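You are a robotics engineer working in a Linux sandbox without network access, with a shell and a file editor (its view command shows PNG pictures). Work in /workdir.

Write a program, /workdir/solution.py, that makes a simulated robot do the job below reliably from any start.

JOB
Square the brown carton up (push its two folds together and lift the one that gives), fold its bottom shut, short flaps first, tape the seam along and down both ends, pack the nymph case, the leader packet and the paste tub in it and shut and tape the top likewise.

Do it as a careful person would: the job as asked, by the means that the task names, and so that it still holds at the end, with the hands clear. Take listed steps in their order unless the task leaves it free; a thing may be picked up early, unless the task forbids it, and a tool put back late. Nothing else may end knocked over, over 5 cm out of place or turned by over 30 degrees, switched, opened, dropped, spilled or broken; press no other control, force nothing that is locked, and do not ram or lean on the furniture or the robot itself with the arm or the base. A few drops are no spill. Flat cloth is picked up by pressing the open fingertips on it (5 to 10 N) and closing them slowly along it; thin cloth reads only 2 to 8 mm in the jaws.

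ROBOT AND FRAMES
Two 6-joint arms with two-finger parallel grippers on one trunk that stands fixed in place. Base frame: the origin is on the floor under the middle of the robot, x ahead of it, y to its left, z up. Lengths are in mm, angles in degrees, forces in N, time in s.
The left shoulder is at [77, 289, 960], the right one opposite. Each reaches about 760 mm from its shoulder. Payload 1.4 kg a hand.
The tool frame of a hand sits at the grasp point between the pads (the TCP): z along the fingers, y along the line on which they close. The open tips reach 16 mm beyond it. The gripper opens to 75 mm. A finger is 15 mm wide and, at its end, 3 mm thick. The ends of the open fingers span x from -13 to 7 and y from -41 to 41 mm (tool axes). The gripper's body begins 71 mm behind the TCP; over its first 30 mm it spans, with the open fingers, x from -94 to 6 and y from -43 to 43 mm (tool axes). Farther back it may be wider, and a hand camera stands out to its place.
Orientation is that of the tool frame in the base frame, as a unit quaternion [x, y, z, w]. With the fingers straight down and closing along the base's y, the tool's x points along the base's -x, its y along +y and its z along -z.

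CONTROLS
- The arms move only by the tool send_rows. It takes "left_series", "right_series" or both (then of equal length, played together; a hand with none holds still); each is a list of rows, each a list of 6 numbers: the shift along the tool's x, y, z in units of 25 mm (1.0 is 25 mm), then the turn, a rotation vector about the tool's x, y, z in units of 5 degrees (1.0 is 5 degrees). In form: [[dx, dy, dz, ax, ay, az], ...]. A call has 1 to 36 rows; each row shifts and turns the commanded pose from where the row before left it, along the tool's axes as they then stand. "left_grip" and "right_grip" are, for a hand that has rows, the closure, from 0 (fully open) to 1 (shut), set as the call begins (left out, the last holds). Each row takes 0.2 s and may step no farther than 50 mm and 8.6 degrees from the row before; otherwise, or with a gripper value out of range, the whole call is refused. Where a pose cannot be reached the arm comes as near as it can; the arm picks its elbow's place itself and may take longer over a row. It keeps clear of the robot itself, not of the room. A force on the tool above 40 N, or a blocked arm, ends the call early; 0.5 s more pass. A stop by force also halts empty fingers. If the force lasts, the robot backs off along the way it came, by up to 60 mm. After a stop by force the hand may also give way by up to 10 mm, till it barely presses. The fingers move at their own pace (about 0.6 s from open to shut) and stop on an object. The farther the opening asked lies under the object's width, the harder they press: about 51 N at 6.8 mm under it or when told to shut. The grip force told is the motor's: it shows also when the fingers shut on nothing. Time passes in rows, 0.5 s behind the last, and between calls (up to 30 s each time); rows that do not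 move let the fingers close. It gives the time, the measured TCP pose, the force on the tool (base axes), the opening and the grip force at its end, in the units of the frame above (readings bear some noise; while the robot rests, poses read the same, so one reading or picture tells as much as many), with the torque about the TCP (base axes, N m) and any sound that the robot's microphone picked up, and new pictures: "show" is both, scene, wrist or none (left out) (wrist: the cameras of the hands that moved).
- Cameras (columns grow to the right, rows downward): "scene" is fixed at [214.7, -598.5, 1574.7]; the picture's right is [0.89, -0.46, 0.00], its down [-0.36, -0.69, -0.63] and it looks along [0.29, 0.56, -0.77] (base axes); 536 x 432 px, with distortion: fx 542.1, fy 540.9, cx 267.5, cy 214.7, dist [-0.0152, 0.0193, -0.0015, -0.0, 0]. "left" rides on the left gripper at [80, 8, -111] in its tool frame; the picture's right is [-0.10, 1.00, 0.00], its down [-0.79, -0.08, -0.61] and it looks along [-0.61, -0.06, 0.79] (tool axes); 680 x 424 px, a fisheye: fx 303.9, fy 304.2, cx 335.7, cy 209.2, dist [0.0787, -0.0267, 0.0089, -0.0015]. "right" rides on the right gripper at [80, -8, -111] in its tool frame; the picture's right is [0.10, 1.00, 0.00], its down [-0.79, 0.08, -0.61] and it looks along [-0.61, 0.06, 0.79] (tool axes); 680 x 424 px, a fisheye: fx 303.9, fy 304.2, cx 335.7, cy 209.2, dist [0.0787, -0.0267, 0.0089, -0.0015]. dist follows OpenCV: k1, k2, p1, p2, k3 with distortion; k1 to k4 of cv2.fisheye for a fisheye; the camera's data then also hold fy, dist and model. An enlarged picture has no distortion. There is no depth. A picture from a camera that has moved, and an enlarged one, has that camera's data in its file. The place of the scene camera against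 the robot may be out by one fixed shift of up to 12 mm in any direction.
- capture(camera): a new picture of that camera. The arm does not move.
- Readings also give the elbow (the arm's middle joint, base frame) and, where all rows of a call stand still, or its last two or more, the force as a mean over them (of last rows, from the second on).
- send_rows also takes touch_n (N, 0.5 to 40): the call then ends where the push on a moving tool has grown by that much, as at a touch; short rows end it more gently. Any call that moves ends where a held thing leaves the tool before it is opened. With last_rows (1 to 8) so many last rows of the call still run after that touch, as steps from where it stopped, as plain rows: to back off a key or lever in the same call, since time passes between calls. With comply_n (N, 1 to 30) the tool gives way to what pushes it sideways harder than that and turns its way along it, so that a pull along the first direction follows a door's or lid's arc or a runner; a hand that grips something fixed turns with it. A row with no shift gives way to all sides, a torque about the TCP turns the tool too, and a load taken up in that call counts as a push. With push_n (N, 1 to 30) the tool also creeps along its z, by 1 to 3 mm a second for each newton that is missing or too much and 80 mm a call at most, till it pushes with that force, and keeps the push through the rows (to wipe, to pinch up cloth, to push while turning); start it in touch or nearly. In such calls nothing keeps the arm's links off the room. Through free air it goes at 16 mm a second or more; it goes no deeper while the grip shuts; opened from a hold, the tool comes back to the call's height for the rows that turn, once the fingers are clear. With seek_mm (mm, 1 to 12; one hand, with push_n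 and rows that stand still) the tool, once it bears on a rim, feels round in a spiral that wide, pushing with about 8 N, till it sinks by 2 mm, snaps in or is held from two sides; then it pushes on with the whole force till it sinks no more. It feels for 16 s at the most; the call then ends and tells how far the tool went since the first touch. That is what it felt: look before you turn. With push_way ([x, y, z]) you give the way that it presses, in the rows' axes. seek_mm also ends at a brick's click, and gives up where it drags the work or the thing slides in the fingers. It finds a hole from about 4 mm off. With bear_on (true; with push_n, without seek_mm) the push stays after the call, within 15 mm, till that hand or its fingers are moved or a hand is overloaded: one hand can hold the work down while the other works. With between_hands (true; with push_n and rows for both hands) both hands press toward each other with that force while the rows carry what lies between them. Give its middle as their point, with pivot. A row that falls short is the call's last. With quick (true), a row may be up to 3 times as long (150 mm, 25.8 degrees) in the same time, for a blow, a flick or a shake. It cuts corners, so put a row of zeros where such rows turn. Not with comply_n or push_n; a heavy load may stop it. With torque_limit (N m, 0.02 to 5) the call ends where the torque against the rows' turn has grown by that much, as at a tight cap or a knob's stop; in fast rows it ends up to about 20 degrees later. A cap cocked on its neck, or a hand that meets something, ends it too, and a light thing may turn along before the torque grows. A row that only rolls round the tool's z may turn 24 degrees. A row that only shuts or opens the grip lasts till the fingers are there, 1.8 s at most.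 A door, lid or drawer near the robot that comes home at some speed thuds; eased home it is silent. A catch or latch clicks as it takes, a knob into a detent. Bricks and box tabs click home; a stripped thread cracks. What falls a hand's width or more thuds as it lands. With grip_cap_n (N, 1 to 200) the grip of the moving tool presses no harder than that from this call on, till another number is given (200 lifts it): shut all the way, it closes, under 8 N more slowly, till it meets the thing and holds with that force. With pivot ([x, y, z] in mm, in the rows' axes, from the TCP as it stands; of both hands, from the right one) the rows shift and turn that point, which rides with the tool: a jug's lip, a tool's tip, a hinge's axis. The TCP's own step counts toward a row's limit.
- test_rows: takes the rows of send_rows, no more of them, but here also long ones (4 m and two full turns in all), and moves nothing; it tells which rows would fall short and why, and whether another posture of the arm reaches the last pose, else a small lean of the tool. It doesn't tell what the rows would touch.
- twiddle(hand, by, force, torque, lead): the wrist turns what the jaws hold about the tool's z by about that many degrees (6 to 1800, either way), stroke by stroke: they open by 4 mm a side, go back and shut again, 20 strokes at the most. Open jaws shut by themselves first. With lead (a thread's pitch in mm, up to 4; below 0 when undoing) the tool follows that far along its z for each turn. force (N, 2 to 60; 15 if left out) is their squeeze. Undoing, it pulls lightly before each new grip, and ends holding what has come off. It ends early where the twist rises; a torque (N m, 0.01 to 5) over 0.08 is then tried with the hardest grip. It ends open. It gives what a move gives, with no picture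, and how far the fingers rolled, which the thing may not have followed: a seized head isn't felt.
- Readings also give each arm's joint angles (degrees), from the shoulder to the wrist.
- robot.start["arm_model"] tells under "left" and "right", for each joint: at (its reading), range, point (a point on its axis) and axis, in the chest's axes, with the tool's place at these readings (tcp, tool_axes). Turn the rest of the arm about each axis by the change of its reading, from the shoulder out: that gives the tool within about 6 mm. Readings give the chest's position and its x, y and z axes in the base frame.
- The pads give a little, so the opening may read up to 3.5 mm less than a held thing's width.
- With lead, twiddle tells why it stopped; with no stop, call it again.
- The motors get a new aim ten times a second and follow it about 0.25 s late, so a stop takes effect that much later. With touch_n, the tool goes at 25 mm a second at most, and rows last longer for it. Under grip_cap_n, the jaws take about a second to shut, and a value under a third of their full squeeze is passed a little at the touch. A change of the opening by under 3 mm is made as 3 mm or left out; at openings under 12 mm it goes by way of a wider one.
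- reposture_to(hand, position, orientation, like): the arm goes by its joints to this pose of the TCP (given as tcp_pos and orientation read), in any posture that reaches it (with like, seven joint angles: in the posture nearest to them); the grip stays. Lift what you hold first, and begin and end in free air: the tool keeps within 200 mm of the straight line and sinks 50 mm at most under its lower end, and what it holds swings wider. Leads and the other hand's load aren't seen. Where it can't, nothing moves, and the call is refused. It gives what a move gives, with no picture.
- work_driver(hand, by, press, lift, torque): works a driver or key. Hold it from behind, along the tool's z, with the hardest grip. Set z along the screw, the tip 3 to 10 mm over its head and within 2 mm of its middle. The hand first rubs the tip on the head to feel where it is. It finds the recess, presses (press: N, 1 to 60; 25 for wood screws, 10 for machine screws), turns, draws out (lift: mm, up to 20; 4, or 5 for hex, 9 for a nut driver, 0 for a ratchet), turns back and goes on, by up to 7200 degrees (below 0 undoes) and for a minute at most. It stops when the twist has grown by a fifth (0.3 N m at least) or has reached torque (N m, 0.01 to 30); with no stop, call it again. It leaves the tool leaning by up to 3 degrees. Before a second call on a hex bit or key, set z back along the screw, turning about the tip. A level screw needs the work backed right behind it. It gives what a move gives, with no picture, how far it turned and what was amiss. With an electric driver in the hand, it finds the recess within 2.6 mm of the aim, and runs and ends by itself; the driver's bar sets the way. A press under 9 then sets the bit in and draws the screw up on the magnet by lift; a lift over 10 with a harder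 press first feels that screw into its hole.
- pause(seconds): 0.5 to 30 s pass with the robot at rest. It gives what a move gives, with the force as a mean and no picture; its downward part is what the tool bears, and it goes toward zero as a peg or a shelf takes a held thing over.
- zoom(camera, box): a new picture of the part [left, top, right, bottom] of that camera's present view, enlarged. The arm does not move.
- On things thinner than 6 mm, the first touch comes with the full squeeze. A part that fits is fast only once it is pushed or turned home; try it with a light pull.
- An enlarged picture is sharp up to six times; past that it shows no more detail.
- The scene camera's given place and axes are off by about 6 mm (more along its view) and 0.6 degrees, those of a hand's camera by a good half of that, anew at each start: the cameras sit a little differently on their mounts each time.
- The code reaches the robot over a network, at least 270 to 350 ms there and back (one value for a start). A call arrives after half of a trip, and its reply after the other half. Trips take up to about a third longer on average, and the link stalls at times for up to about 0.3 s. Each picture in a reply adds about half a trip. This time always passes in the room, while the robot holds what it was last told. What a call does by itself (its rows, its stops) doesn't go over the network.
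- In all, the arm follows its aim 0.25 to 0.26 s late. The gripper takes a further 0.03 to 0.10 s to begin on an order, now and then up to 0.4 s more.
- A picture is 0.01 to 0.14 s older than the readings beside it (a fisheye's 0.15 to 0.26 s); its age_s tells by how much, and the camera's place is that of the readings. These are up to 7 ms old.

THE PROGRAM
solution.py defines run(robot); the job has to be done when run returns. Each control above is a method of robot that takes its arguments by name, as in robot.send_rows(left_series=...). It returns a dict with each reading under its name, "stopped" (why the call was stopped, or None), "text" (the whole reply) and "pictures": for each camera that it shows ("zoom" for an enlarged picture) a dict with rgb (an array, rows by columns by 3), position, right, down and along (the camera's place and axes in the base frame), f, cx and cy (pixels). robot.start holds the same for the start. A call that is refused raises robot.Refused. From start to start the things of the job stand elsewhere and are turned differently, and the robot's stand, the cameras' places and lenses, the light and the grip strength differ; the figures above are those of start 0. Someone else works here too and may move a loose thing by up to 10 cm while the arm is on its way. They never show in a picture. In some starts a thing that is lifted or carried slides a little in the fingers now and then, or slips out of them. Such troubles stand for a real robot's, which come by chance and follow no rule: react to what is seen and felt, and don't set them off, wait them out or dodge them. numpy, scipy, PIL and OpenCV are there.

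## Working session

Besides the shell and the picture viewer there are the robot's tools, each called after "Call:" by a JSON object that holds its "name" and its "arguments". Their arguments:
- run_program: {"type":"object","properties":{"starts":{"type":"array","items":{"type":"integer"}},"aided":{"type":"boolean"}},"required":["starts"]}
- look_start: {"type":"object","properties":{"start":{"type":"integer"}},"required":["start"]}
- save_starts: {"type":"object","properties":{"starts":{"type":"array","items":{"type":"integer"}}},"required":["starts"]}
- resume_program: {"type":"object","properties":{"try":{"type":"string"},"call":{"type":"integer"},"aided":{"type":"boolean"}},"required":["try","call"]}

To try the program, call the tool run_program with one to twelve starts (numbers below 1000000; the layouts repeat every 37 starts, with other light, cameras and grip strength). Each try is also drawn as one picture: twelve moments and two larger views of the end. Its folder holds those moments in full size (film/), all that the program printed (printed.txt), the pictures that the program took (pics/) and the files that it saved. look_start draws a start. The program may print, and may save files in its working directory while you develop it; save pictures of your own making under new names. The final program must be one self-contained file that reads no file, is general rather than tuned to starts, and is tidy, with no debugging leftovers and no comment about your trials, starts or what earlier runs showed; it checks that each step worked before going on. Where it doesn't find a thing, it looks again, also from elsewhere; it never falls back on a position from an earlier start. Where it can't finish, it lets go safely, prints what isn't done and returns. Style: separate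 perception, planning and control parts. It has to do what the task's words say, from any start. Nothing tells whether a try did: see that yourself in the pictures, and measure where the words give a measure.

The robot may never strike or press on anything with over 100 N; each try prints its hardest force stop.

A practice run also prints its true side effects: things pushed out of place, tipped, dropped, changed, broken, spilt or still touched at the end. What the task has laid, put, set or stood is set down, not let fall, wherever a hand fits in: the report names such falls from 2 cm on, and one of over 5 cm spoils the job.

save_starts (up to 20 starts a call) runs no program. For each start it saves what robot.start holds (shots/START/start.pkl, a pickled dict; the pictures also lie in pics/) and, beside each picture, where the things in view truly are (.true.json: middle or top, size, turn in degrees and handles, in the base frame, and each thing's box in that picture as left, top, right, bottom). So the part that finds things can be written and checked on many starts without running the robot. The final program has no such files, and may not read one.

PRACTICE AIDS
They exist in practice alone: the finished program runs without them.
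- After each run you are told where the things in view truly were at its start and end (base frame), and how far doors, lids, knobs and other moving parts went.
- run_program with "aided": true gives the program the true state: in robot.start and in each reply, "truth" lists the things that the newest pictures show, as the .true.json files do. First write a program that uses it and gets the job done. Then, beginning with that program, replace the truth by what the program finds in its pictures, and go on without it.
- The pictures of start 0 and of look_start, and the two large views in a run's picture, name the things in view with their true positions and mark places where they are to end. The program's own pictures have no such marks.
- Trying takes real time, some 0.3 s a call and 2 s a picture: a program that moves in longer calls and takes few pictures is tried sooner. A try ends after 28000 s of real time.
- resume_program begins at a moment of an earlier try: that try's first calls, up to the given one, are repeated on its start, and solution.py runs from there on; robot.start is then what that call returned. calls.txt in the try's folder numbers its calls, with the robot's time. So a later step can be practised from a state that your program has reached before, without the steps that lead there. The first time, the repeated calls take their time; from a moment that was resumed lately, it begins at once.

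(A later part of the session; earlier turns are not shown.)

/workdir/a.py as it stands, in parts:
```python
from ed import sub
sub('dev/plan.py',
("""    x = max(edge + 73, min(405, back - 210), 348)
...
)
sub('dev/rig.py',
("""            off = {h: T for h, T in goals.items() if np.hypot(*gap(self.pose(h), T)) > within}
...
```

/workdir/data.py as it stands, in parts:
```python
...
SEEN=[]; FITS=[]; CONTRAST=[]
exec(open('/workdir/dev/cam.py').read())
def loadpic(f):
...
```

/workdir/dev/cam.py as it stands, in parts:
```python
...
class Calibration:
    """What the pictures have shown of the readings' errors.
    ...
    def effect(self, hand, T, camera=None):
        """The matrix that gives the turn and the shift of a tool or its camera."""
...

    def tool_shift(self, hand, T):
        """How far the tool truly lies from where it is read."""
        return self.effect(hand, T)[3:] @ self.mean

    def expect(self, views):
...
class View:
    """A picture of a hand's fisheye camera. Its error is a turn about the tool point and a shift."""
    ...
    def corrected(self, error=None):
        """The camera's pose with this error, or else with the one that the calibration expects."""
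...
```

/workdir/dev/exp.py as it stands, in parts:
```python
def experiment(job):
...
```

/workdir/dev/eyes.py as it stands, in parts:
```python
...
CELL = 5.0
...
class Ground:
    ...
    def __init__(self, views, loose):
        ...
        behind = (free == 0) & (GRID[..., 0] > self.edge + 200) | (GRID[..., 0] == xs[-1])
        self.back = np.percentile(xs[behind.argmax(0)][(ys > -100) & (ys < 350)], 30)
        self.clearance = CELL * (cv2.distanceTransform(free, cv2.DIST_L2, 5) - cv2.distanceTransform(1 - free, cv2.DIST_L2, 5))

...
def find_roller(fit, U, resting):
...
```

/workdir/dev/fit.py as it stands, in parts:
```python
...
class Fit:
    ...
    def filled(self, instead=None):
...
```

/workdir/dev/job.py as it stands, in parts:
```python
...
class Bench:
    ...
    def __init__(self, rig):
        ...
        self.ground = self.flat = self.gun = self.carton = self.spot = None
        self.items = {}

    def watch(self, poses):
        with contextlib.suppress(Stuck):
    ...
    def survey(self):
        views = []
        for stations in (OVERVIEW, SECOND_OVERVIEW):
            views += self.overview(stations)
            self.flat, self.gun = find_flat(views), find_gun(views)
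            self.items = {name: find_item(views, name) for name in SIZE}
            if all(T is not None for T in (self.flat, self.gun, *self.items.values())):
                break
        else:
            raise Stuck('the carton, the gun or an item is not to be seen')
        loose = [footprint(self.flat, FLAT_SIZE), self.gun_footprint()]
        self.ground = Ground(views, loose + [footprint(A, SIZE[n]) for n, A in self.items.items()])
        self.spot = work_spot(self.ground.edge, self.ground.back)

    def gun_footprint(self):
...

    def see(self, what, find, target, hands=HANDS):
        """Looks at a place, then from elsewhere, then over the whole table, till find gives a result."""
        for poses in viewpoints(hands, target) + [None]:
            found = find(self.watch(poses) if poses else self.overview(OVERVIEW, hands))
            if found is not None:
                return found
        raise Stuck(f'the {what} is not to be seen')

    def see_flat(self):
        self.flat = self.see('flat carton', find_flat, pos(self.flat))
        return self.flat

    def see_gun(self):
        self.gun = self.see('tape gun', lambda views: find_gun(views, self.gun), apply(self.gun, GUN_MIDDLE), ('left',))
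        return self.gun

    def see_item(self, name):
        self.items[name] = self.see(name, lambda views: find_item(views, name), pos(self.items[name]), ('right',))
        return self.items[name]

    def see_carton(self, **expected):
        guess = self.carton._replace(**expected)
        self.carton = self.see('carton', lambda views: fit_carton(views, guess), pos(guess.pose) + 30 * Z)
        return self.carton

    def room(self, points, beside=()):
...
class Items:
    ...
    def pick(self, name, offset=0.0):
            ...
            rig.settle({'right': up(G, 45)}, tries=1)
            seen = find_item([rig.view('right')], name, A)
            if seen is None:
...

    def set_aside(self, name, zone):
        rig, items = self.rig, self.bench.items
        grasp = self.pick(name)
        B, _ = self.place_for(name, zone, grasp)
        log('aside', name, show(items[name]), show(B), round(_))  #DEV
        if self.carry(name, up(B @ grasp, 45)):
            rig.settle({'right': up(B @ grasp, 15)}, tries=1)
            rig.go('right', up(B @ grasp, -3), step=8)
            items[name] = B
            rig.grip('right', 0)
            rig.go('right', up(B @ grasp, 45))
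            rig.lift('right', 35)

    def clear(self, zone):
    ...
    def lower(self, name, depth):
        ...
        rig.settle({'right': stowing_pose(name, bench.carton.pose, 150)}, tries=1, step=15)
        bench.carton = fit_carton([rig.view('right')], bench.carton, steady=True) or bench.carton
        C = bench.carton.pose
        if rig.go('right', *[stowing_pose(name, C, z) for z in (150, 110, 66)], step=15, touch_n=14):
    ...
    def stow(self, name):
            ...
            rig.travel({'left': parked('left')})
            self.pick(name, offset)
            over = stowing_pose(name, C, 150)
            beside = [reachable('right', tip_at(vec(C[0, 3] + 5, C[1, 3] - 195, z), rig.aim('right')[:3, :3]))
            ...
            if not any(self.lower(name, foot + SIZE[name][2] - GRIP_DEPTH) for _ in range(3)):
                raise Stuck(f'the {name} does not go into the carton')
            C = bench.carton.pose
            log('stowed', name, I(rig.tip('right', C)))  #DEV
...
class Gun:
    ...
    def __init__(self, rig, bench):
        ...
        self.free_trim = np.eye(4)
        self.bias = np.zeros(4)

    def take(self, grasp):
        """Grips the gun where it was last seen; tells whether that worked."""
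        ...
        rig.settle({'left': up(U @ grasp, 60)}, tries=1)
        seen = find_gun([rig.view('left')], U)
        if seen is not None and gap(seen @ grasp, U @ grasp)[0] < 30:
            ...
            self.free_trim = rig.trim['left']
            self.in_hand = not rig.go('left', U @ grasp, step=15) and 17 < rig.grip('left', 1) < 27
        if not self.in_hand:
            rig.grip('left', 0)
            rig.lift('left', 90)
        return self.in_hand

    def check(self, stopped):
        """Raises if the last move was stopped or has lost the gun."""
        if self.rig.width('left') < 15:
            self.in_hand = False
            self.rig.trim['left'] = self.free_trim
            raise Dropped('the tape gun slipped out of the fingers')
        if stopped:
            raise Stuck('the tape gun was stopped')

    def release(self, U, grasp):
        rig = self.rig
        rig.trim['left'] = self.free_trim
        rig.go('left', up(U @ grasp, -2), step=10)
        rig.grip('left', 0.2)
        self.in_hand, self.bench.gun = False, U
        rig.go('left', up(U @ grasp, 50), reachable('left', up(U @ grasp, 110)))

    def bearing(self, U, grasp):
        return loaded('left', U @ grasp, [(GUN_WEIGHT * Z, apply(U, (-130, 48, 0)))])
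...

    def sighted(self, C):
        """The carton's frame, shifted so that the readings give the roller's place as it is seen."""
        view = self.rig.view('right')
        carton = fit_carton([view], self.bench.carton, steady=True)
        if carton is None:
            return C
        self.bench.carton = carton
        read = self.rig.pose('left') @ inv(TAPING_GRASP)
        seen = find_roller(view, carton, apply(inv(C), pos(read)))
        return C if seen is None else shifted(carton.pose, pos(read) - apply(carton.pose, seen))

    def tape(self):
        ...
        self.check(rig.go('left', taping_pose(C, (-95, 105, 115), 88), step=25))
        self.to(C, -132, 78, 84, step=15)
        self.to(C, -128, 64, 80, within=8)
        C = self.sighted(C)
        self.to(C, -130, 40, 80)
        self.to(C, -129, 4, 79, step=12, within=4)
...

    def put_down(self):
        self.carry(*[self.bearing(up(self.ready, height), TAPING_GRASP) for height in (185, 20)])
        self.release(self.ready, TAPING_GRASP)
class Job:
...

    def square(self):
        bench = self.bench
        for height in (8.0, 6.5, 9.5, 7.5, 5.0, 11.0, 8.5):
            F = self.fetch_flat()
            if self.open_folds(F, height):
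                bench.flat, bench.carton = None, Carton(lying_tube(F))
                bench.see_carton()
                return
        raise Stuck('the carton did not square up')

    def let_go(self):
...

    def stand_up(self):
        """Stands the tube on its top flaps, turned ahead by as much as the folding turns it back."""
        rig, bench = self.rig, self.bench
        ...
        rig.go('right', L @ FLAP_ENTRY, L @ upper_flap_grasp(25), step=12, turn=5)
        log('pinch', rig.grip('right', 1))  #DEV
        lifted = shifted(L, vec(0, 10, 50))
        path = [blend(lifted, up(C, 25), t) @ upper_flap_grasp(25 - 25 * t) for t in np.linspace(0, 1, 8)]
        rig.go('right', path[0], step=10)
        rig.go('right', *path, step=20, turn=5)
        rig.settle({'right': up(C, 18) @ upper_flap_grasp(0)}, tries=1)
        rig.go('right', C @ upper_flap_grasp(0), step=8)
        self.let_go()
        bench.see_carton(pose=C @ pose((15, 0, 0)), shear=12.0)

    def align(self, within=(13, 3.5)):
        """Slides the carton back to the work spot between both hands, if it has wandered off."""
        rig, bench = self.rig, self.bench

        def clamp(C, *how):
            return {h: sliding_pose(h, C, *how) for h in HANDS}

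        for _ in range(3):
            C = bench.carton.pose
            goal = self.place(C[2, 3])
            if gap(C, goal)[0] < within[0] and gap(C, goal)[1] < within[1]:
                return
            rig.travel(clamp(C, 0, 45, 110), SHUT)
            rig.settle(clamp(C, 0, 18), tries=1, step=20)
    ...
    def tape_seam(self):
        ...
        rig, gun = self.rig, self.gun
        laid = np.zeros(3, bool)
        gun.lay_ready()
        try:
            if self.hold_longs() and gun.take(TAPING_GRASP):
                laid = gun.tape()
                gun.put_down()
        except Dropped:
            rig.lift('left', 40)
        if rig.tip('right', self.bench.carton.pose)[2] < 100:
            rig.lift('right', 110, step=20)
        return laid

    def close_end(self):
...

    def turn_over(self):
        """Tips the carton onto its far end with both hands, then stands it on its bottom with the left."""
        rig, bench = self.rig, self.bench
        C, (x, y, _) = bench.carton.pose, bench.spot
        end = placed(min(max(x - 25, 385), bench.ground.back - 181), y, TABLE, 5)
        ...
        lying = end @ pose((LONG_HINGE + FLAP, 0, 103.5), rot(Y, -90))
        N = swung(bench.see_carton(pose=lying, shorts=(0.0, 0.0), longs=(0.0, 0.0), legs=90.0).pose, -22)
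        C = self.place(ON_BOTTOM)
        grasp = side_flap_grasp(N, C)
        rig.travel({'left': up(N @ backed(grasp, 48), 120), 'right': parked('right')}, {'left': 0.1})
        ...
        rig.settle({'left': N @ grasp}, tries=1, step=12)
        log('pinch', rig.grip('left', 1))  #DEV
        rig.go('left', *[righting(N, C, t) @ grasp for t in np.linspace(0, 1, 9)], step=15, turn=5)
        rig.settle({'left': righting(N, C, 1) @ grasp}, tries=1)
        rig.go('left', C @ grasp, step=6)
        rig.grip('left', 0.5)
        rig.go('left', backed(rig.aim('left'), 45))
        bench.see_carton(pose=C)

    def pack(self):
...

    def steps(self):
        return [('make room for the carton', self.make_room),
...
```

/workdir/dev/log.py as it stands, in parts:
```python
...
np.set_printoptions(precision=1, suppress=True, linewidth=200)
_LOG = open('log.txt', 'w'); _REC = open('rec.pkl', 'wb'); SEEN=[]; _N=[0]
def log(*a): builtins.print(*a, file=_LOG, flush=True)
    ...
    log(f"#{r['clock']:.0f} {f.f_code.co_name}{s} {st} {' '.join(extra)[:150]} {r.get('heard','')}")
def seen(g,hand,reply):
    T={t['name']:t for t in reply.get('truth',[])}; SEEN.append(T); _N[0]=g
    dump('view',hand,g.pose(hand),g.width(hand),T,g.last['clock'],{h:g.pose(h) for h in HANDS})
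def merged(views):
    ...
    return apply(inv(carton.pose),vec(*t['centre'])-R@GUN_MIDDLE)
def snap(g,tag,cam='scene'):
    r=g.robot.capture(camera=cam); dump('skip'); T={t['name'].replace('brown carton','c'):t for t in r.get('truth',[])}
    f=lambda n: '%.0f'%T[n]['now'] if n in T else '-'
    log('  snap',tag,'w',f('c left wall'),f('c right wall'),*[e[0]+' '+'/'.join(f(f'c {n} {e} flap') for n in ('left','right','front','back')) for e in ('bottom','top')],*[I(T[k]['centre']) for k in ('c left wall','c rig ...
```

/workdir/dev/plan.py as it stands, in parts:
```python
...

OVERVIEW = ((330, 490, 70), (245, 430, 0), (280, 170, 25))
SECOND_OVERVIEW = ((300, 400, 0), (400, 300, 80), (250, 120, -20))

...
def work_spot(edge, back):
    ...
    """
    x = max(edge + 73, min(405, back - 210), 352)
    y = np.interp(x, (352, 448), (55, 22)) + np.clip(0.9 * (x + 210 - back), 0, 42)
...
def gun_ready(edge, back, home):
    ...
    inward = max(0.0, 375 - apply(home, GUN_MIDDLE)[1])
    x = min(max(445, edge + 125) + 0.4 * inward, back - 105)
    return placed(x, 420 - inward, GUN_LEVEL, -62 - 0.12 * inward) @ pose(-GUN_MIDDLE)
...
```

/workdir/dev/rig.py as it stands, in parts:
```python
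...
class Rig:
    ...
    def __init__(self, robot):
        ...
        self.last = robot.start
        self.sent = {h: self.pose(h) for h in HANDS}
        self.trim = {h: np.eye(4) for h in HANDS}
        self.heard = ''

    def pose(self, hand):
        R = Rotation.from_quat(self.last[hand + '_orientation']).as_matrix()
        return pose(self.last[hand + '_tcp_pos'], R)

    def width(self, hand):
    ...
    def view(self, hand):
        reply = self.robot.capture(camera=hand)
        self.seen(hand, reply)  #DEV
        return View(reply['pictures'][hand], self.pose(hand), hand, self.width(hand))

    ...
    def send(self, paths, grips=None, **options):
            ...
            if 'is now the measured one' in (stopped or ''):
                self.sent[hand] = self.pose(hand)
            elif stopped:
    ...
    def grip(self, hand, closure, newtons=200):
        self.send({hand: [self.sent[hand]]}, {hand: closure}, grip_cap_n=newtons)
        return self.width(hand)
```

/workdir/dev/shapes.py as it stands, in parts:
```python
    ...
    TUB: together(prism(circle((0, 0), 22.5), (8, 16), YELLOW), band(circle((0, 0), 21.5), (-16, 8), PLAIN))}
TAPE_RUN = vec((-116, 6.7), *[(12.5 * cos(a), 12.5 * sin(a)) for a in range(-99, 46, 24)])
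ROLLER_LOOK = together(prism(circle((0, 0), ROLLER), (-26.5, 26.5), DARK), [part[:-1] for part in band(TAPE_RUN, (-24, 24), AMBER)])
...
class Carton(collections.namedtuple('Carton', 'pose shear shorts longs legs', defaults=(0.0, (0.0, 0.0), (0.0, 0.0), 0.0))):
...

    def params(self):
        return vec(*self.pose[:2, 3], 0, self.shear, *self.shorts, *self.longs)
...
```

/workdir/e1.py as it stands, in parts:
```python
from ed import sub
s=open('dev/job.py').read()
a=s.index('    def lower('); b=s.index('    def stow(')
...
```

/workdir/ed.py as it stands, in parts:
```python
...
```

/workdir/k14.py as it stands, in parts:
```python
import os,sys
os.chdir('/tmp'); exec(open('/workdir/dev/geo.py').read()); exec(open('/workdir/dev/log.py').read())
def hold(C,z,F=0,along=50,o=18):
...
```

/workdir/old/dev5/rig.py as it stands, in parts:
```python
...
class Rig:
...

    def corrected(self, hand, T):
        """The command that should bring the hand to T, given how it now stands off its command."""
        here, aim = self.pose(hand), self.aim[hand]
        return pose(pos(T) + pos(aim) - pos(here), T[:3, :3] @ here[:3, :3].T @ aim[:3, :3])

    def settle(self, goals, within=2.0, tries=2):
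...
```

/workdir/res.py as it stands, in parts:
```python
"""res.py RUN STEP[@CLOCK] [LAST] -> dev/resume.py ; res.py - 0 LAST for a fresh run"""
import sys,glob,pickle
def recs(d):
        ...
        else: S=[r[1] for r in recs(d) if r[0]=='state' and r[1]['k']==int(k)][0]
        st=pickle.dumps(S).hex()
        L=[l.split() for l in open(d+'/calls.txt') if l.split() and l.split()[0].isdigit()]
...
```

```bash
cd /workdir && export OMP_NUM_THREADS=1 && cp -r dev old/dev_aided && python3 - <<'E'
from ed import sub
sub('dev/cam.py',('''    def tool_shift(self, hand, T):
        """How far the tool truly lies from where it is read."""
        return self.effect(hand, T)[3:] @ self.mean
''','''    def corrected(self, hand, T):
        """Where the tool truly is when it is read at T."""
        turn, shift = np.split(self.effect(hand, T) @ self.mean, 2)
        return pose(pos(T) + shift, from_rotvec(turn) @ T[:3, :3])
'''))
sub('dev/shapes.py',("vec((-116, 6.7), ","vec((-50, -4.3), "))
sub('dev/plan.py',("edge + 73","edge + 100"),("edge + 125","edge + 155"))
sub('dev/eyes.py',("(ys > -100) & (ys < 350)], 30)","(ys > -100) & (ys < 350)], 30) - CELL"))
sub('dev/rig.py',('''        self.sent = {h: self.pose(h) for h in HANDS}
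''','''        self.calibration = Calibration()
        self.sent = {h: self.reading(h) for h in HANDS}
'''),('''    def pose(self, hand):
        R = Rotation.from_quat(self.last[hand + '_orientation']).as_matrix()
        return pose(self.last[hand + '_tcp_pos'], R)
''','''    def reading(self, hand):
        R = Rotation.from_quat(self.last[hand + '_orientation']).as_matrix()
        return pose(self.last[hand + '_tcp_pos'], R)

    def true_pose(self, hand):
        return self.calibration.corrected(hand, self.reading(hand))

    def pose(self, hand):
        """The true place with the read orientation, as the joints' ranges leave no room to correct that."""
        return pose(pos(self.true_pose(hand)), self.reading(hand)[:3, :3])
'''),("View(reply['pictures'][hand], self.pose(hand), hand, self.width(hand))","View(reply['pictures'][hand], self.reading(hand), hand, self.width(hand), self.calibration)"),
("                self.sent[hand] = self.pose(hand)","                self.sent[hand] = self.reading(hand)"),
('''        return self.width(hand)
''','''        return self.width(hand)

    def pinching(self, hand):
        """Tells whether there is one layer of board between the shut fingers."""
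        return 1.0 < self.width(hand) < 2 * BOARD
'''))
sub('dev/job.py',
('''        self.items = {}

    def watch''','''        self.items, self.views = {}, []

    def watch'''),
('''        views = []
        for stations in (OVERVIEW, SECOND_OVERVIEW):
            views += self.overview(stations)
            self.flat, self.gun = find_flat(views), find_gun(views)
            self.items = {name: find_item(views, name) for name in SIZE}
            if all(T is not None for T in (self.flat, self.gun, *self.items.values())):
                break
        else:
            raise Stuck('the carton, the gun or an item is not to be seen')
        loose = [footprint(self.flat, FLAT_SIZE), self.gun_footprint()]
        self.ground = Ground(views, loose + [footprint(A, SIZE[n]) for n, A in self.items.items()])
        self.spot''','''        views, found = [], dict.fromkeys(LOOKS)
        for stations in OVERVIEWS:
            views += self.overview(stations)
            found = {name: find(views, name, guess) for name, guess in found.items()}
            missing = [name for name, T in found.items() if T is None]
            if not missing:
                break
        else:
            raise Stuck(f'the {missing[0]} is not to be seen')
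        self.ground = Ground(views, found)
        self.flat, self.gun, self.items = found.pop(FLAT), found.pop(GUN), found
        self.spot'''),
('''    def see(self, what, find, target, hands=HANDS):
        """Looks at a place, then from elsewhere, then over the whole table, till find gives a result."""
        for poses in viewpoints(hands, target) + [None]:
            found = find(self.watch(poses) if poses else self.overview(OVERVIEW, hands))
            if found is not None:
                return found
        raise Stuck(f'the {what} is not to be seen')

    def see_flat(self):
        self.flat = self.see('flat carton', find_flat, pos(self.flat))
        return self.flat

    def see_gun(self):
        self.gun = self.see('tape gun', lambda views: find_gun(views, self.gun), apply(self.gun, GUN_MIDDLE), ('left',))
        return self.gun

    def see_item(self, name):
        self.items[name] = self.see(name, lambda views: find_item(views, name), pos(self.items[name]), ('right',))
        return self.items[name]

    def see_carton(self, **expected):
        guess = self.carton._replace(**expected)
        self.carton = self.see('carton', lambda views: fit_carton(views, guess), pos(guess.pose) + 30 * Z)
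        return self.carton
''','''    def see(self, what, finder, target, hands=HANDS):
        """Looks at a place, then from elsewhere, then over the whole table, till the finder gives a result."""
        looks = [(self.watch, poses) for poses in viewpoints(hands, target)]
        for look, *how in looks + [(self.overview, stations, hands) for stations in OVERVIEWS]:
            self.views = look(*how)
            found = finder(self.views)
            if found is not None:
                return found
        raise Stuck(f'the {what} is not to be seen')

    def see_lying(self, name, guess, hands):
        return self.see(name, lambda views: find(views, name, guess), apply(guess, MIDDLE[name]), hands)

    def see_flat(self):
        self.flat = self.see_lying(FLAT, self.flat, HANDS)
        return self.flat

    def see_gun(self):
        self.gun = self.see_lying(GUN, self.gun, ('left',))
        return self.gun

    def see_item(self, name):
        self.items[name] = self.see_lying(name, self.items[name], ('right',))
        return self.items[name]

    def see_carton(self, *others, **changes):
        """Finds the carton as it should be after these changes, or else in one of the other states."""
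        guesses = self.carton._replace(**changes), *others

        def finder(views):
            return next(filter(None, (fit_carton(views, guess) for guess in guesses)), None)

        self.carton = self.see('carton', finder, pos(guesses[0].pose) + 30 * Z)
        return self.carton

    def see_tape(self):
        """The share of the near end, the seam and the far end that shows tape, once the carton has been seen."""
        C = self.carton.pose
        behind = watching('left', apply(C, (HALF_LONG, 0, 20)), heading(C[:3, 0]) - 125, 55, 260)
        return tape_seen(self.views + self.watch({'left': behind}), self.carton)
'''),
("find_item([rig.view('right')], name, A)","find([rig.view('right')], name, A)"),
('''    def set_aside(self, name, zone):
        rig, items = self.rig, self.bench.items
        grasp = self.pick(name)
        B, _ = self.place_for(name, zone, grasp)
        log('aside', name, show(items[name]), show(B), round(_))  #DEV
        if self.carry(name, up(B @ grasp, 45)):
            rig.settle({'right': up(B @ grasp, 15)}, tries=1)
            rig.go('right', up(B @ grasp, -3), step=8)
            items[name] = B
            rig.grip('right', 0)
            rig.go('right', up(B @ grasp, 45))
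            rig.lift('right', 35)
''','''    def set_down(self, name, B, grasp):
        rig = self.rig
        if self.carry(name, up(B @ grasp, 45)):
            rig.settle({'right': up(B @ grasp, 15)}, tries=1)
            rig.go('right', up(B @ grasp, -3), step=8)
            self.bench.items[name] = B
            rig.grip('right', 0)
            rig.go('right', up(B @ grasp, 45))
            rig.lift('right', 35)

    def set_aside(self, name, zone):
        grasp = self.pick(name)
        B, _ = self.place_for(name, zone, grasp)
        log('aside', name, show(self.bench.items[name]), show(B), round(_))  #DEV
        self.set_down(name, B, grasp)
'''),
("        bench.carton = fit_carton([rig.view('right')], bench.carton, steady=True) or bench.carton\n",
 "        bench.carton = follow_carton(rig.view('right'), bench.carton)[0] or bench.carton\n"),
("            self.pick(name, offset)\n","            grasp = self.pick(name, offset)\n"),
('''                raise Stuck(f'the {name} does not go into the carton')
''','''                self.carry(name, over, *beside[::-1])
                self.set_down(name, bench.items[name], grasp)
                bench.see_carton()
                self.splay_again = True
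                continue
'''.replace("                self.splay_again = True\n","")),
("find_gun([rig.view('left')], U)","find([rig.view('left')], GUN, U)"),
("        self.bias = np.zeros(4)\n\n    def take","        self.bias, self.slip = np.zeros(4), np.zeros(3)\n\n    def take"),
('''    def sighted(self, C):
        """The carton's frame, shifted so that the readings give the roller's place as it is seen."""
        view = self.rig.view('right')
        carton = fit_carton([view], self.bench.carton, steady=True)
        if carton is None:
            return C
        self.bench.carton = carton
        read = self.rig.pose('left') @ inv(TAPING_GRASP)
        seen = find_roller(view, carton, apply(inv(C), pos(read)))
        return C if seen is None else shifted(carton.pose, pos(read) - apply(carton.pose, seen))
''','''    def sighted(self, resting=True, in_view=True):
        """The carton's frame, shifted so that the readings give the roller's true place in it."""
        rig, bench = self.rig, self.bench
        carton, fit = follow_carton(rig.view('right'), bench.carton)
        bench.carton = carton or bench.carton
        C, U = bench.carton.pose, shifted(rig.true_pose('left') @ inv(TAPING_GRASP), self.slip)
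        if resting:
            U[2, 3] = C[2, 3] + SHUT_FACE + ROLLER - 1
        seen = find_roller(fit, U, resting) if carton and in_view else None
        spy_roller(rig, C, U, seen)  #DEV
        seen = pos(U) if seen is None else seen
        self.slip += seen - pos(U)
        return shifted(C, pos(rig.pose('left') @ inv(TAPING_GRASP)) - seen)
'''),
('''        self.bias = np.zeros(4)
        self.carry(self.bearing''','''        self.bias, self.slip = np.zeros(4), vec(0, 0, 6)
        self.carry(self.bearing'''),
('''        self.to(C, -132, 78, 84, step=15)
        self.to(C, -128, 64, 80, within=8)
        C = self.sighted(C)
''','''        self.to(C, -85, 100, 84, step=15)
        C = self.sighted(resting=False, in_view=False)
        self.to(C, -80, 80, 82, within=6)
        C = self.sighted(resting=False)
        self.to(C, -130, 76, 80, step=12)
'''),
('''            C = self.sighted(C)
            self.to(C, x, top, 92''','''            C = self.sighted()
            self.to(C, x, top, 92'''),
('''            C = self.sighted(C)
            self.bias[1:3] += lead''','''            C = self.sighted(in_view=x < 0)
            self.slip += C[:3, :3] @ vec(-2, -1.3, 0)
            self.bias[1:3] += lead'''),
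("        C = self.sighted(C)\n        self.to(C, 92","        C = self.sighted()\n        self.to(C, 92"),
("        C = self.sighted(C)\n        self.to(C, 100","        C = self.sighted()\n        self.to(C, 100"),
('''    def put_down(self):
''','''    def retreat(self):
        """Takes the roller away from the carton after a stop."""
        C = self.bench.carton.pose
        x, _, z, _ = self.roller(C)
        self.rig.nudge('left', 25 * np.sign(x) * (abs(x) > HALF_LONG) * C[:3, 0] + 5 * Z, step=10)
        self.rig.lift('left', max(30, 110 - z), step=15)

    def put_down(self):
'''),
('''                bench.flat, bench.carton = None, Carton(lying_tube(F))
                bench.see_carton()
                return
''','''                bench.carton = fit_carton(bench.watch(viewpoints(HANDS, pos(F) + 100 * Z)[0]), Carton(lying_tube(F)))
                if bench.carton or find(bench.overview(OVERVIEWS[0]), FLAT, F) is None:
                    bench.flat, bench.carton = None, bench.carton or Carton(lying_tube(F))
                    return
'''),
('''    def stand_up(self):
        """Stands the tube''','''    def raise_tube(self):
        """Stands the tube'''),
('''        log('pinch', rig.grip('right', 1))  #DEV
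        lifted = shifted(L, vec(0, 10, 50))
        path = [blend(lifted, up(C, 25), t) @ upper_flap_grasp(25 - 25 * t) for t in np.linspace(0, 1, 8)]
        rig.go('right', path[0], step=10)
        rig.go('right', *path, step=20, turn=5)
        rig.settle({'right': up(C, 18) @ upper_flap_grasp(0)}, tries=1)
        rig.go('right', C @ upper_flap_grasp(0), step=8)
        self.let_go()
        bench.see_carton(pose=C @ pose((15, 0, 0)), shear=12.0)
''','''        rig.grip('right', 1)
        log('pinch', rig.width('right'))  #DEV
        lifted = shifted(L, vec(0, 10, 50))
        path = [blend(lifted, up(C, 25), t) @ upper_flap_grasp(25 - 25 * t) for t in np.linspace(0, 1, 8)]
        states = [bench.carton, Carton(C @ pose((15, 0, 0)), 12.0)]
        if rig.pinching('right'):
            rig.go('right', path[0], step=10)
            rig.go('right', *path, step=20, turn=5)
        if rig.pinching('right'):
            rig.settle({'right': up(C, 18) @ upper_flap_grasp(0)}, tries=1)
            rig.go('right', C @ upper_flap_grasp(0), step=8)
            states.reverse()
        self.let_go()
        bench.carton = states[0]
        bench.see_carton(states[1])

    def stand_up(self):
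        for _ in range(4):
            self.raise_tube()
            if self.bench.carton.standing():
                return
        raise Stuck('the carton could not be stood up')
'''),
('''        except Dropped:
            rig.lift('left', 40)
''','''        except Dropped:
            rig.lift('left', 40)
        except Stuck:
            gun.retreat()
            gun.put_down()
'''),
('''        laid = np.zeros(3, bool)
        for _ in range(4):
            self.fold_longs()
            self.align()
            laid |= self.tape_seam()
            C = self.bench.see_carton(longs=(90.0, 90.0) if laid.any() else (55.0, 55.0)).pose
            self.bench.watch({'left': watching('left', apply(C, (100, 0, 20)), heading(C[:3, 0]) - 125, 55, 260)})  #DEV
            if laid.all() and min(self.bench.carton.longs) > 80:
                return
''','''        heard = np.zeros(3, bool)
        for _ in range(4):
            self.fold_longs()
            self.align()
            heard |= self.tape_seam()
            if min(self.bench.see_carton(longs=(90.0, 90.0) if heard.any() else (55.0, 55.0)).longs) > 80:
                seen = self.bench.see_tape()
                if np.where(np.isnan(seen), heard, seen > np.where(heard, 0.4, 0.75)).all():
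                    return
'''),
('''    def turn_over(self):
        """Tips the carton onto its far end with both hands, then stands it on its bottom with the left."""
        rig, bench = self.rig, self.bench
''','''    def tip_over(self):
        """Tips the carton onto its far end with both hands."""
        rig, bench = self.rig, self.bench
        self.align((28, 10))
'''),
('''        N = swung(bench.see_carton(pose=lying, shorts=(0.0, 0.0), longs=(0.0, 0.0), legs=90.0).pose, -22)
        C = self.place(ON_BOTTOM)
''','''        bench.see_carton(bench.carton, **Carton(lying, legs=90.0)._asdict())

    def set_upright(self):
        """Stands the carton from its end onto its bottom, with the left hand on a flap."""
        rig, bench = self.rig, self.bench
        N, C = swung(bench.carton.pose, -22), self.place(ON_BOTTOM)
'''),
('''        log('pinch', rig.grip('left', 1))  #DEV
        rig.go('left', *[righting(N, C, t) @ grasp for t in np.linspace(0, 1, 9)], step=15, turn=5)
        rig.settle({'left': righting(N, C, 1) @ grasp}, tries=1)
        rig.go('left', C @ grasp, step=6)
        rig.grip('left', 0.5)
        rig.go('left', backed(rig.aim('left'), 45))
        bench.see_carton(pose=C)
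''','''        rig.grip('left', 1)
        log('pinch', rig.width('left'))  #DEV
        states = [bench.carton, bench.carton._replace(pose=C)]
        if rig.pinching('left'):
            rig.go('left', *[righting(N, C, t) @ grasp for t in np.linspace(0, 1, 9)], step=15, turn=5)
        if rig.pinching('left'):
            rig.settle({'left': righting(N, C, 1) @ grasp}, tries=1)
            rig.go('left', C @ grasp, step=6)
            states.reverse()
        rig.grip('left', 0.5)
        rig.go('left', backed(rig.aim('left'), 45))
        bench.carton = states[0]
        bench.see_carton(states[1])

    def turn_over(self):
        for _ in range(7):
            if not self.bench.carton.legs:
                self.tip_over()
            elif not self.bench.carton.standing():
                self.set_upright()
            else:
                return
        raise Stuck('the carton could not be turned over')
'''),
('''    def steps(self):''','''    def withdraw(self):
        """Sets down the gun if it is held, lets go and parks both hands."""
        rig = self.rig
        if self.gun.in_hand:
            self.gun.put_down()
        for hand in HANDS:
            rig.grip(hand, 0.4)
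            rig.lift(hand, np.clip(TABLE + 260 - rig.aim(hand)[2, 3], 0, 150))
        rig.travel({h: parked(h) for h in HANDS})

    def steps(self):'''))
sub('dev/plan.py',('''OVERVIEW = ((330, 490, 70), (245, 430, 0), (280, 170, 25))
SECOND_OVERVIEW = ((300, 400, 0), (400, 300, 80), (250, 120, -20))''','''OVERVIEWS = (((330, 490, 70), (245, 430, 0), (280, 170, 25)),
             ((300, 400, 0), (400, 300, 80), (250, 120, -20)))'''))
sub('dev/shapes.py',('''    def params(self):''','''    def standing(self):
        return self.pose[2, 2] > 0.5

    def params(self):'''))
sub('dev/log.py',("SEEN=[]; _N=[0]","SEEN=[]; _N=[0]; FITS=[]; CONTRAST=[]"),
("dump('view',hand,g.pose(hand),g.width(hand),T,g.last['clock'],{h:g.pose(h) for h in HANDS})","dump('view',hand,g.reading(hand),g.width(hand),T,g.last['clock'],{h:g.reading(h) for h in HANDS})"),
("def snap(g,tag,cam='scene'):\n","def snap(g,tag,cam='scene'):\n    if 'truth' not in g.robot.start: return\n"))
E
grep -n "def true_gun" -A4 dev/log.py >/dev/null
cat > dev/spy.py <<'E'
import time as _time
def _fits(): return ' '.join(f'[{f.score:.0f} {f.share:.2f} {f.filled():.2f}]' for f in FITS)
def _rec(fn,views,args,res): dump('call',fn,[v.id for v in views],args,tuple(res) if isinstance(res,tuple) else res)
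_find,_fit_carton,_follow,_tape_seen,_Ground=find,fit_carton,follow_carton,tape_seen,Ground
def find(views,name,guess=None):
    T=_find(views,name,guess); _rec('find',views,(name,guess),T); e=''
    t=merged(views).get('red tape gun' if name==GUN else name)
    tr=true_flat(views) if name==FLAT else None if t is None else placed(*t['centre'],t['yaw'])@pose(-MIDDLE[name])
    if tr is not None and T is not None:
        d=apply(T,MIDDLE[name])-apply(tr,MIDDLE[name]); dy=0 if name==TUB else wrap(heading(T[:3,0])-heading(tr[:3,0]),180 if name in SIZE else 360)
        e=f'err {I(d[:2])} {dy:.0f}'+(' !BAD' if np.hypot(*d[:2])>15 or abs(dy)>8 else '')
    log('  > find',f'v{views[0].id}',name[:6],show(T)+('!' if T is None else ''),e,_fits()); return T
def _carton(fn,views,guess,K):
    _rec(fn,views,(tuple(guess),),K); e=''
    T=true_carton(views,guess)
    if T is not None and K is None: e='true '+show(T)
    elif T is not None:
        d=pos(K.pose)-pos(T.pose); dy=rotvec(K.pose@inv(T.pose)); df=K.params()[3:]-T.params()[3:]
        if min(T.longs)>75: df[1:3]=0
        e=f'err {I(d[:2])} {dy[2]:.0f} f{I(df)}'+(' !BAD' if np.hypot(*d[:2])>14 or abs(dy[2])>5 or np.abs(df).max()>12 else '')
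    log('  >',fn,f'v{views[0].id}',show(K)+('!' if K is None else ''),e,_fits())
def fit_carton(views,guess):
    K=_fit_carton(views,guess); _carton('fit_carton',views,guess,K); return K
def follow_carton(view,guess):
    K,f=_follow(view,guess); _carton('follow',[view],guess,K); return K,f
def tape_seen(views,carton):
    CONTRAST[:]=[]; s=_tape_seen(views,carton)
    if len(views)>2: _rec('tape_seen',views,(tuple(carton),),s); log('tape seen',np.round(s*100),[None if c is None else I(100*c) for c in CONTRAST])
    return s
class Ground(_Ground):
    def __init__(s,views,loose):
        super().__init__(views,loose); _rec('Ground',views,(loose,),None); log('tape ground',s.edge,s.back,I(views[0].calibration.mean[:7]),I(views[0].calibration.mean[13:20]))
def spy_roller(g,C,U,seen):
    fits=_fits(); dump('call','roller',[len(SEEN)-1],(C,U),seen); e=''
    t=SEEN[-1].get('red tape gun')
    if t is None and 'truth' in g.robot.start:
        r=g.robot.capture(camera='left'); dump('skip'); t={t['name']:t for t in r.get('truth',[])}.get('red tape gun')
    if t is not None:
        a=unit(apply(U,(-235.5,33.5,0))-apply(U,GUN_MIDDLE)); b=unit(vec(*t['handles'][0])-vec(*t['centre']))
        R=from_rotvec(np.degrees(np.cross(a,b)))@U[:3,:3]; e='true '+I(apply(inv(C),vec(*t['centre'])-R@GUN_MIDDLE))
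    log('  > roller pred',I(apply(inv(C),pos(U))),'seen','-' if seen is None else I(apply(inv(C),seen)),e,fits)
E
cat > dev/main.py <<'E'
def run(robot):
    import traceback, zlib
    job=Job(robot); steps=job.steps(); first=0
    if STATE:
        S=pickle.loads(zlib.decompress(bytes.fromhex(STATE))); first=S['k']
        job.rig.sent,job.rig.trim=S['sent'],S['trim']; job.gun.home,job.gun.ready=S['home'],S.get('ready')
        job.rig.calibration.mean,job.rig.calibration.covariance=S['cal']
        for k,v in S['bench'].items(): setattr(job.bench,k,v)
        if job.bench.carton is not None: job.bench.carton=Carton(*job.bench.carton)
        job.bench.ground=Ground.__new__(Ground); job.bench.ground.__dict__=dict(S['ground'],clearance=np.float32(S['ground']['clearance']))
    if 'experiment' in globals(): steps[first]=('exp',lambda: experiment(job))
    for k,(name,step) in list(enumerate(steps))[first:LAST]:
        b=job.bench
        if k:
            job.rig.wait(0.5)
            dump('state',dict(k=k,clock=job.rig.last['clock'],sent=job.rig.sent,trim=job.rig.trim,home=job.gun.home,ready=job.gun.ready,cal=(job.rig.calibration.mean,job.rig.calibration.covariance),
                 ground=dict(b.ground.__dict__,clearance=np.int8(b.ground.clearance.clip(-40,40))),bench=dict(flat=b.flat,gun=b.gun,carton=None if b.carton is None else tuple(b.carton),spot=b.spot,items=b.items)))
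        log('==',k,name)
        try: step()
        except Exception as e: log('!!',traceback.format_exc()[-600:]); print('failed',name,e); break
    else: log('== done')
    if LAST>8: job.withdraw()
E
sed -i 's/st=pickle.dumps(S).hex()/st=zlib.compress(pickle.dumps(S)).hex()/; s/^import sys,glob,pickle/import sys,glob,pickle,zlib/; s/if r\[1\]==.find_gun.: /if r[1]=="find" and r[3][0]=="tape gun": /' res.py
cat > b.sh <<'E'
#!/bin/bash
cd /workdir; python3 res.py "$@" && ./mk.sh geo things log cam shapes fit eyes spy plan rig job $EXP resume main
E
cat > pr.sh <<'E'
#!/bin/bash
# short digest of a run
W=${W:-150} /workdir/lg.sh $1 | grep -E '^==|!|pinch|^tape|^folds|^drag|^aside|^stowed|Error|Stuck' | cut -c1-${W:-150}
E
./b.sh - 0 9; python3 -m pyflakes solution.py 2>/dev/null | head
```

```text
(no output)
```

```bash
cd /workdir && python3 - <<'E'
from ed import sub
sub('dev/job.py',('''            F = self.fetch_flat()
            if self.open_folds(F, height):
                bench.carton = fit_carton(bench.watch(viewpoints(HANDS, pos(F) + 100 * Z)[0]), Carton(lying_tube(F)))
                if bench.carton or find(bench.overview(OVERVIEWS[0]), FLAT, F) is None:
                    bench.flat, bench.carton = None, bench.carton or Carton(lying_tube(F))
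                    return
''','''            if self.open_folds(self.fetch_flat(), height) and self.bench.see_squared():
                return
'''),('''    def square(self):
        bench = self.bench
''','''    def square(self):
'''),
('''    def see_carton(self, *others''','''    def see_squared(self):
        """Tells whether the flat carton has become a tube."""
        tube = Carton(lying_tube(self.flat))
        found = self.see('carton', lambda views: fit_carton(views, tube) or find(views, FLAT, self.flat), pos(tube.pose) + 30 * Z)
        if isinstance(found, Carton):
            self.flat, self.carton = None, found
        return self.flat is None

    def see_carton(self, *others'''))
E
./b.sh - 0 9
```

```text
(no output)
```

Call:
{"name": "run_program", "arguments": {"starts": [0,10], "aided": true}}

```text
start 0: the program ran to its end; ended at 13 s after 7 calls; force stops 0; side effects: none; picture: runs/082_start0/film.png
truly, at the start (base frame, mm): nymph case middle [622.0, -329.0, 743.0], turned -147.0 degrees; brown carton inside top [495.0, 80.0, 803.0], turned -90.0 degrees; leader packet middle [481.0, -345.0, 744.0], turned 33.0 degrees; paste tub middle [418.0, -247.0, 746.0], turned 153.0 degrees; brown carton left bottom flap middle [458.0, 110.0, 738.0], turned to 0.0 degrees (shut 90.0, open 0.0); brown carton front bottom flap middle [454.0, 80.0, 732.0], turned to 0.0 degrees (shut 90.0, open 0.0); brown carton back bottom flap middle [454.0, -60.0, 741.0], turned to 0.0 degrees (shut 90.0, open 0.0); brown carton left wall middle [535.0, 110.0, 738.0], turned to 2.0 degrees (shut 90.0, open 0.0); brown carton right bottom flap middle [458.0, -90.0, 734.0], turned to -0.0 degrees (shut 90.0, open 0.0); brown carton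 back wall middle [535.0, -60.0, 741.0], turned to 178.0 degrees (shut 90.0, open 0.0); brown carton left top flap middle [612.0, 110.0, 738.0], turned to 0.0 degrees (shut 90.0, open 0.0); brown carton right wall middle [535.0, -90.0, 734.0], turned to 2.0 degrees (shut 90.0, open 0.0); brown carton front top flap middle [616.0, 80.0, 732.0], turned to 0.0 degrees (shut 90.0, open 0.0); red tape gun middle [554.0, 315.0, 759.0], turned 0.0 degrees; brown carton back top flap middle [616.0, -60.0, 741.0], turned to 0.0 degrees (shut 90.0, open 0.0); scrap tray middle [560.0, -455.0, 741.0], turned -87.0 degrees
truly, at the end (base frame, mm): brown carton middle [535.0, 80.0, 732.0], turned -90.0 degrees; nymph case middle [622.0, -329.0, 743.0], turned -147.0 degrees; brown carton inside top [495.0, 80.0, 803.0], turned -90.0 degrees; leader packet middle [481.0, -345.0, 744.0], turned 33.0 degrees; paste tub middle [418.0, -247.0, 746.0], turned 153.0 degrees; red tape gun middle [554.0, 315.0, 759.0], turned 0.0 degrees; scrap tray middle [560.0, -455.0, 741.0], turned -87.0 degrees; brown carton left bottom flap middle [458.0, 110.0, 738.0], turned to 0.0 degrees (shut 90.0, open 0.0)
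truly, parts that move: brown carton left bottom flap turns from 90 (shut) to 0 (open) degrees: 0 at the start, 0 to 0 on the way, 0 at the end; brown carton front bottom flap turns from 90 (shut) to 0 (open) degrees: 0 at the start, 0 to 0 on the way, 0 at the end; brown carton back bottom flap turns from 90 (shut) to 0 (open) degrees: 0 at the start, 0 to 0 on the way, 0 at the end; brown carton left wall turns from 90 (shut) to 0 (open) degrees: 2 at the start, 2 to 2 on the way, 2 at the end; brown carton right bottom flap turns from 90 (shut) to 0 (open) degrees: -0 at the start, -0 to -0 on the way, -0 at the end; brown carton back wall turns from 90 (shut) to 0 (open) degrees: 178 at the start, 178 to 178 on the way, 178 at the end; brown carton left top flap turns from 90 (shut) to 0 (open) degrees: 0 at the start, 0 to 0 on the way, 0 at the end; brown carton right wall turns from 90 (shut) to 0 (open) degrees: 2 at the start, 2 to 2 on the way, 2 at the end
failed make room for the carton 'Rig' object has no attribute 'seen'

start 10: the program ran to its end; ended at 14 s after 7 calls; force stops 0; side effects: none; picture: runs/082_start10/film.png
truly, at the start (base frame, mm): nymph case middle [603.0, -208.0, 743.0], turned 153.0 degrees; brown carton inside top [395.0, 180.0, 803.0], turned -90.0 degrees; leader packet middle [381.0, -120.0, 744.0], turned 108.0 degrees; paste tub middle [294.0, -128.0, 746.0], turned -130.0 degrees; brown carton left bottom flap middle [358.0, 210.0, 738.0], turned to 0.0 degrees (shut 90.0, open 0.0); brown carton front bottom flap middle [354.0, 180.0, 732.0], turned to 0.0 degrees (shut 90.0, open 0.0); brown carton left wall middle [435.0, 210.0, 738.0], turned to 2.0 degrees (shut 90.0, open 0.0); brown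 carton back bottom flap middle [354.0, 40.0, 741.0], turned to 0.0 degrees (shut 90.0, open 0.0); brown carton back wall middle [435.0, 40.0, 741.0], turned to 178.0 degrees (shut 90.0, open 0.0); brown carton left top flap middle [512.0, 210.0, 738.0], turned to 0.0 degrees (shut 90.0, open 0.0); brown carton front top flap middle [516.0, 180.0, 732.0], turned to 0.0 degrees (shut 90.0, open 0.0); red tape gun middle [454.0, 415.0, 759.0], turned 0.0 degrees; brown carton back top flap middle [516.0, 40.0, 741.0], turned to 0.0 degrees (shut 90.0, open 0.0); scrap tray middle [460.0, -355.0, 741.0], turned -87.0 degrees; carton leaflet middle [699.0, 110.0, 863.0], turned -90.0 degrees
truly, at the end (base frame, mm): brown carton middle [435.0, 180.0, 732.0], turned -90.0 degrees; nymph case middle [603.0, -208.0, 743.0], turned 153.0 degrees; brown carton inside top [395.0, 180.0, 803.0], turned -90.0 degrees; leader packet middle [381.0, -120.0, 744.0], turned 108.0 degrees; paste tub middle [294.0, -128.0, 746.0], turned -130.0 degrees; red tape gun middle [454.0, 415.0, 759.0], turned 0.0 degrees; scrap tray middle [460.0, -355.0, 741.0], turned -87.0 degrees; brown carton left bottom flap middle [358.0, 210.0, 738.0], turned to 0.0 degrees (shut 90.0, open 0.0); spool nut middle [460.0, -555.0, 775.0], turned -90.0 degrees; brown carton front bottom flap middle [354.0, 180.0, 732.0], turned to 0.0 degrees (shut 90.0, open 0.0); reel spool middle [460.0, -555.0, 759.0], turned -130.0 degrees; brown carton left wall middle [435.0, 210.0, 738.0], turned to 2.0 degrees (shut 90.0, open 0.0); reel frame middle [466.0, -555.0, 754.0], turned -90.0 degrees; brown carton left top flap middle [512.0, 210.0, 738.0], turned to 0.0 degrees (shut 90.0, open 0.0); brown carton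 front top flap middle [516.0, 180.0, 732.0], turned to 0.0 degrees (shut 90.0, open 0.0)
truly, parts that move: brown carton left bottom flap turns from 90 (shut) to 0 (open) degrees: 0 at the start, 0 to 0 on the way, 0 at the end; brown carton front bottom flap turns from 90 (shut) to 0 (open) degrees: 0 at the start, 0 to 0 on the way, 0 at the end; brown carton left wall turns from 90 (shut) to 0 (open) degrees: 2 at the start, 2 to 2 on the way, 2 at the end; brown carton back bottom flap turns from 90 (shut) to 0 (open) degrees: 0 at the start, 0 to 0 on the way, 0 at the end; brown carton back wall turns from 90 (shut) to 0 (open) degrees: 178 at the start, 178 to 178 on the way, 178 at the end; brown carton left top flap turns from 90 (shut) to 0 (open) degrees: 0 at the start, 0 to 0 on the way, 0 at the end; brown carton front top flap turns from 90 (shut) to 0 (open) degrees: 0 at the start, 0 to 0 on the way, 0 at the end; brown carton back top flap turns from 90 (shut) to 0 (open) degrees: 0 at the start, 0 to 0 on the way, 0 at the end
failed make room for the carton 'Rig' object has no attribute 'seen'
```

```bash
cd /workdir && sed -i 's/self.seen(hand, reply)/spy_view(self, hand, reply)/' dev/rig.py && sed -i 's/^def seen(g/def spy_view(g/' dev/log.py && ./b.sh - 0 9
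```

```text
(no output)
```

Call:
{"name": "run_program", "arguments": {"starts": [10], "aided": true}}

```text
start 10: the program ran to its end; ended at 816 s after 321 calls; force stops 1, the hardest at 46 N; side effects: travel vise leaflet was pushed out of place; picture: runs/083_start10/film.png
truly, at the start (base frame, mm): nymph case middle [603.0, -208.0, 743.0], turned 153.0 degrees; brown carton inside top [395.0, 180.0, 803.0], turned -90.0 degrees; leader packet middle [381.0, -120.0, 744.0], turned 108.0 degrees; paste tub middle [294.0, -128.0, 746.0], turned -130.0 degrees; brown carton left bottom flap middle [358.0, 210.0, 738.0], turned to 0.0 degrees (shut 90.0, open 0.0); brown carton front bottom flap middle [354.0, 180.0, 732.0], turned to 0.0 degrees (shut 90.0, open 0.0); brown carton left wall middle [435.0, 210.0, 738.0], turned to 2.0 degrees (shut 90.0, open 0.0); brown carton back bottom flap middle [354.0, 40.0, 741.0], turned to 0.0 degrees (shut 90.0, open 0.0); brown carton back wall middle [435.0, 40.0, 741.0], turned to 178.0 degrees (shut 90.0, open 0.0); brown carton left top flap middle [512.0, 210.0, 738.0], turned to 0.0 degrees (shut 90.0, open 0.0); brown carton front top flap middle [516.0, 180.0, 732.0], turned to 0.0 degrees (shut 90.0, open 0.0); red tape gun middle [454.0, 415.0, 759.0], turned 0.0 degrees; brown carton back top flap middle [516.0, 40.0, 741.0], turned to 0.0 degrees (shut 90.0, open 0.0); scrap tray middle [460.0, -355.0, 741.0], turned -87.0 degrees; carton leaflet middle [699.0, 110.0, 863.0], turned -90.0 degrees
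truly, at the end (base frame, mm): brown carton middle [586.0, 138.0, 875.0], turned 173.0 degrees; nymph case middle [326.0, -326.0, 743.0], turned 172.0 degrees; brown carton inside top [581.0, 99.0, 804.0], turned 173.0 degrees; leader packet middle [361.0, -428.0, 744.0], turned -26.0 degrees; paste tub middle [334.0, -517.0, 746.0], turned 161.0 degrees; red tape gun middle [434.0, 415.0, 759.0], turned -59.0 degrees; scrap tray middle [460.0, -355.0, 741.0], turned -87.0 degrees; brown carton right top flap middle [492.0, 227.0, 804.0], turned to 1.4 degrees (shut 90.0, open 0.0); spool nut middle [460.0, -555.0, 775.0], turned -90.0 degrees; reel spool middle [460.0, -555.0, 759.0], turned -130.0 degrees; brown carton right wall middle [482.0, 151.0, 804.0], turned to 87.7 degrees (shut 90.0, open 0.0); brown carton front top flap middle [595.0, 219.0, 876.0], turned to -0.9 degrees (shut 90.0, open 0.0); reel frame middle [466.0, -555.0, 754.0], turned -90.0 degrees; brown carton right bottom flap middle [513.0, 109.0, 802.0], turned to 95.8 degrees (shut 90.0, open 0.0)
truly, parts that move: brown carton left bottom flap turns from 90 (shut) to 0 (open) degrees: 0 at the start, 0 to 161.1 on the way, 96.7 at the end; brown carton front bottom flap turns from 90 (shut) to 0 (open) degrees: 0 at the start, -4.2 to 90.6 on the way, 53.1 at the end; brown carton left wall turns from 90 (shut) to 0 (open) degrees: 2 at the start, 2 to 135 on the way, 87.7 at the end; brown carton back bottom flap turns from 90 (shut) to 0 (open) degrees: 0 at the start, -21.6 to 87.6 on the way, 49.1 at the end; brown carton back wall turns from 90 (shut) to 0 (open) degrees: 178 at the start, 45 to 178 on the way, 92.3 at the end; brown carton left top flap turns from 90 (shut) to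 0 (open) degrees: 0 at the start, 0 to 2.6 on the way, 1.4 at the end; brown carton front top flap turns from 90 (shut) to 0 (open) degrees: 0 at the start, -2.8 to 2.6 on the way, -0.9 at the end; brown carton back top flap turns from 90 (shut) to 0 (open) degrees: 0 at the start, -0.7 to 11.1 on the way, 1.1 at the end
failed shut and tape the bottom the carton is not to be seen
```

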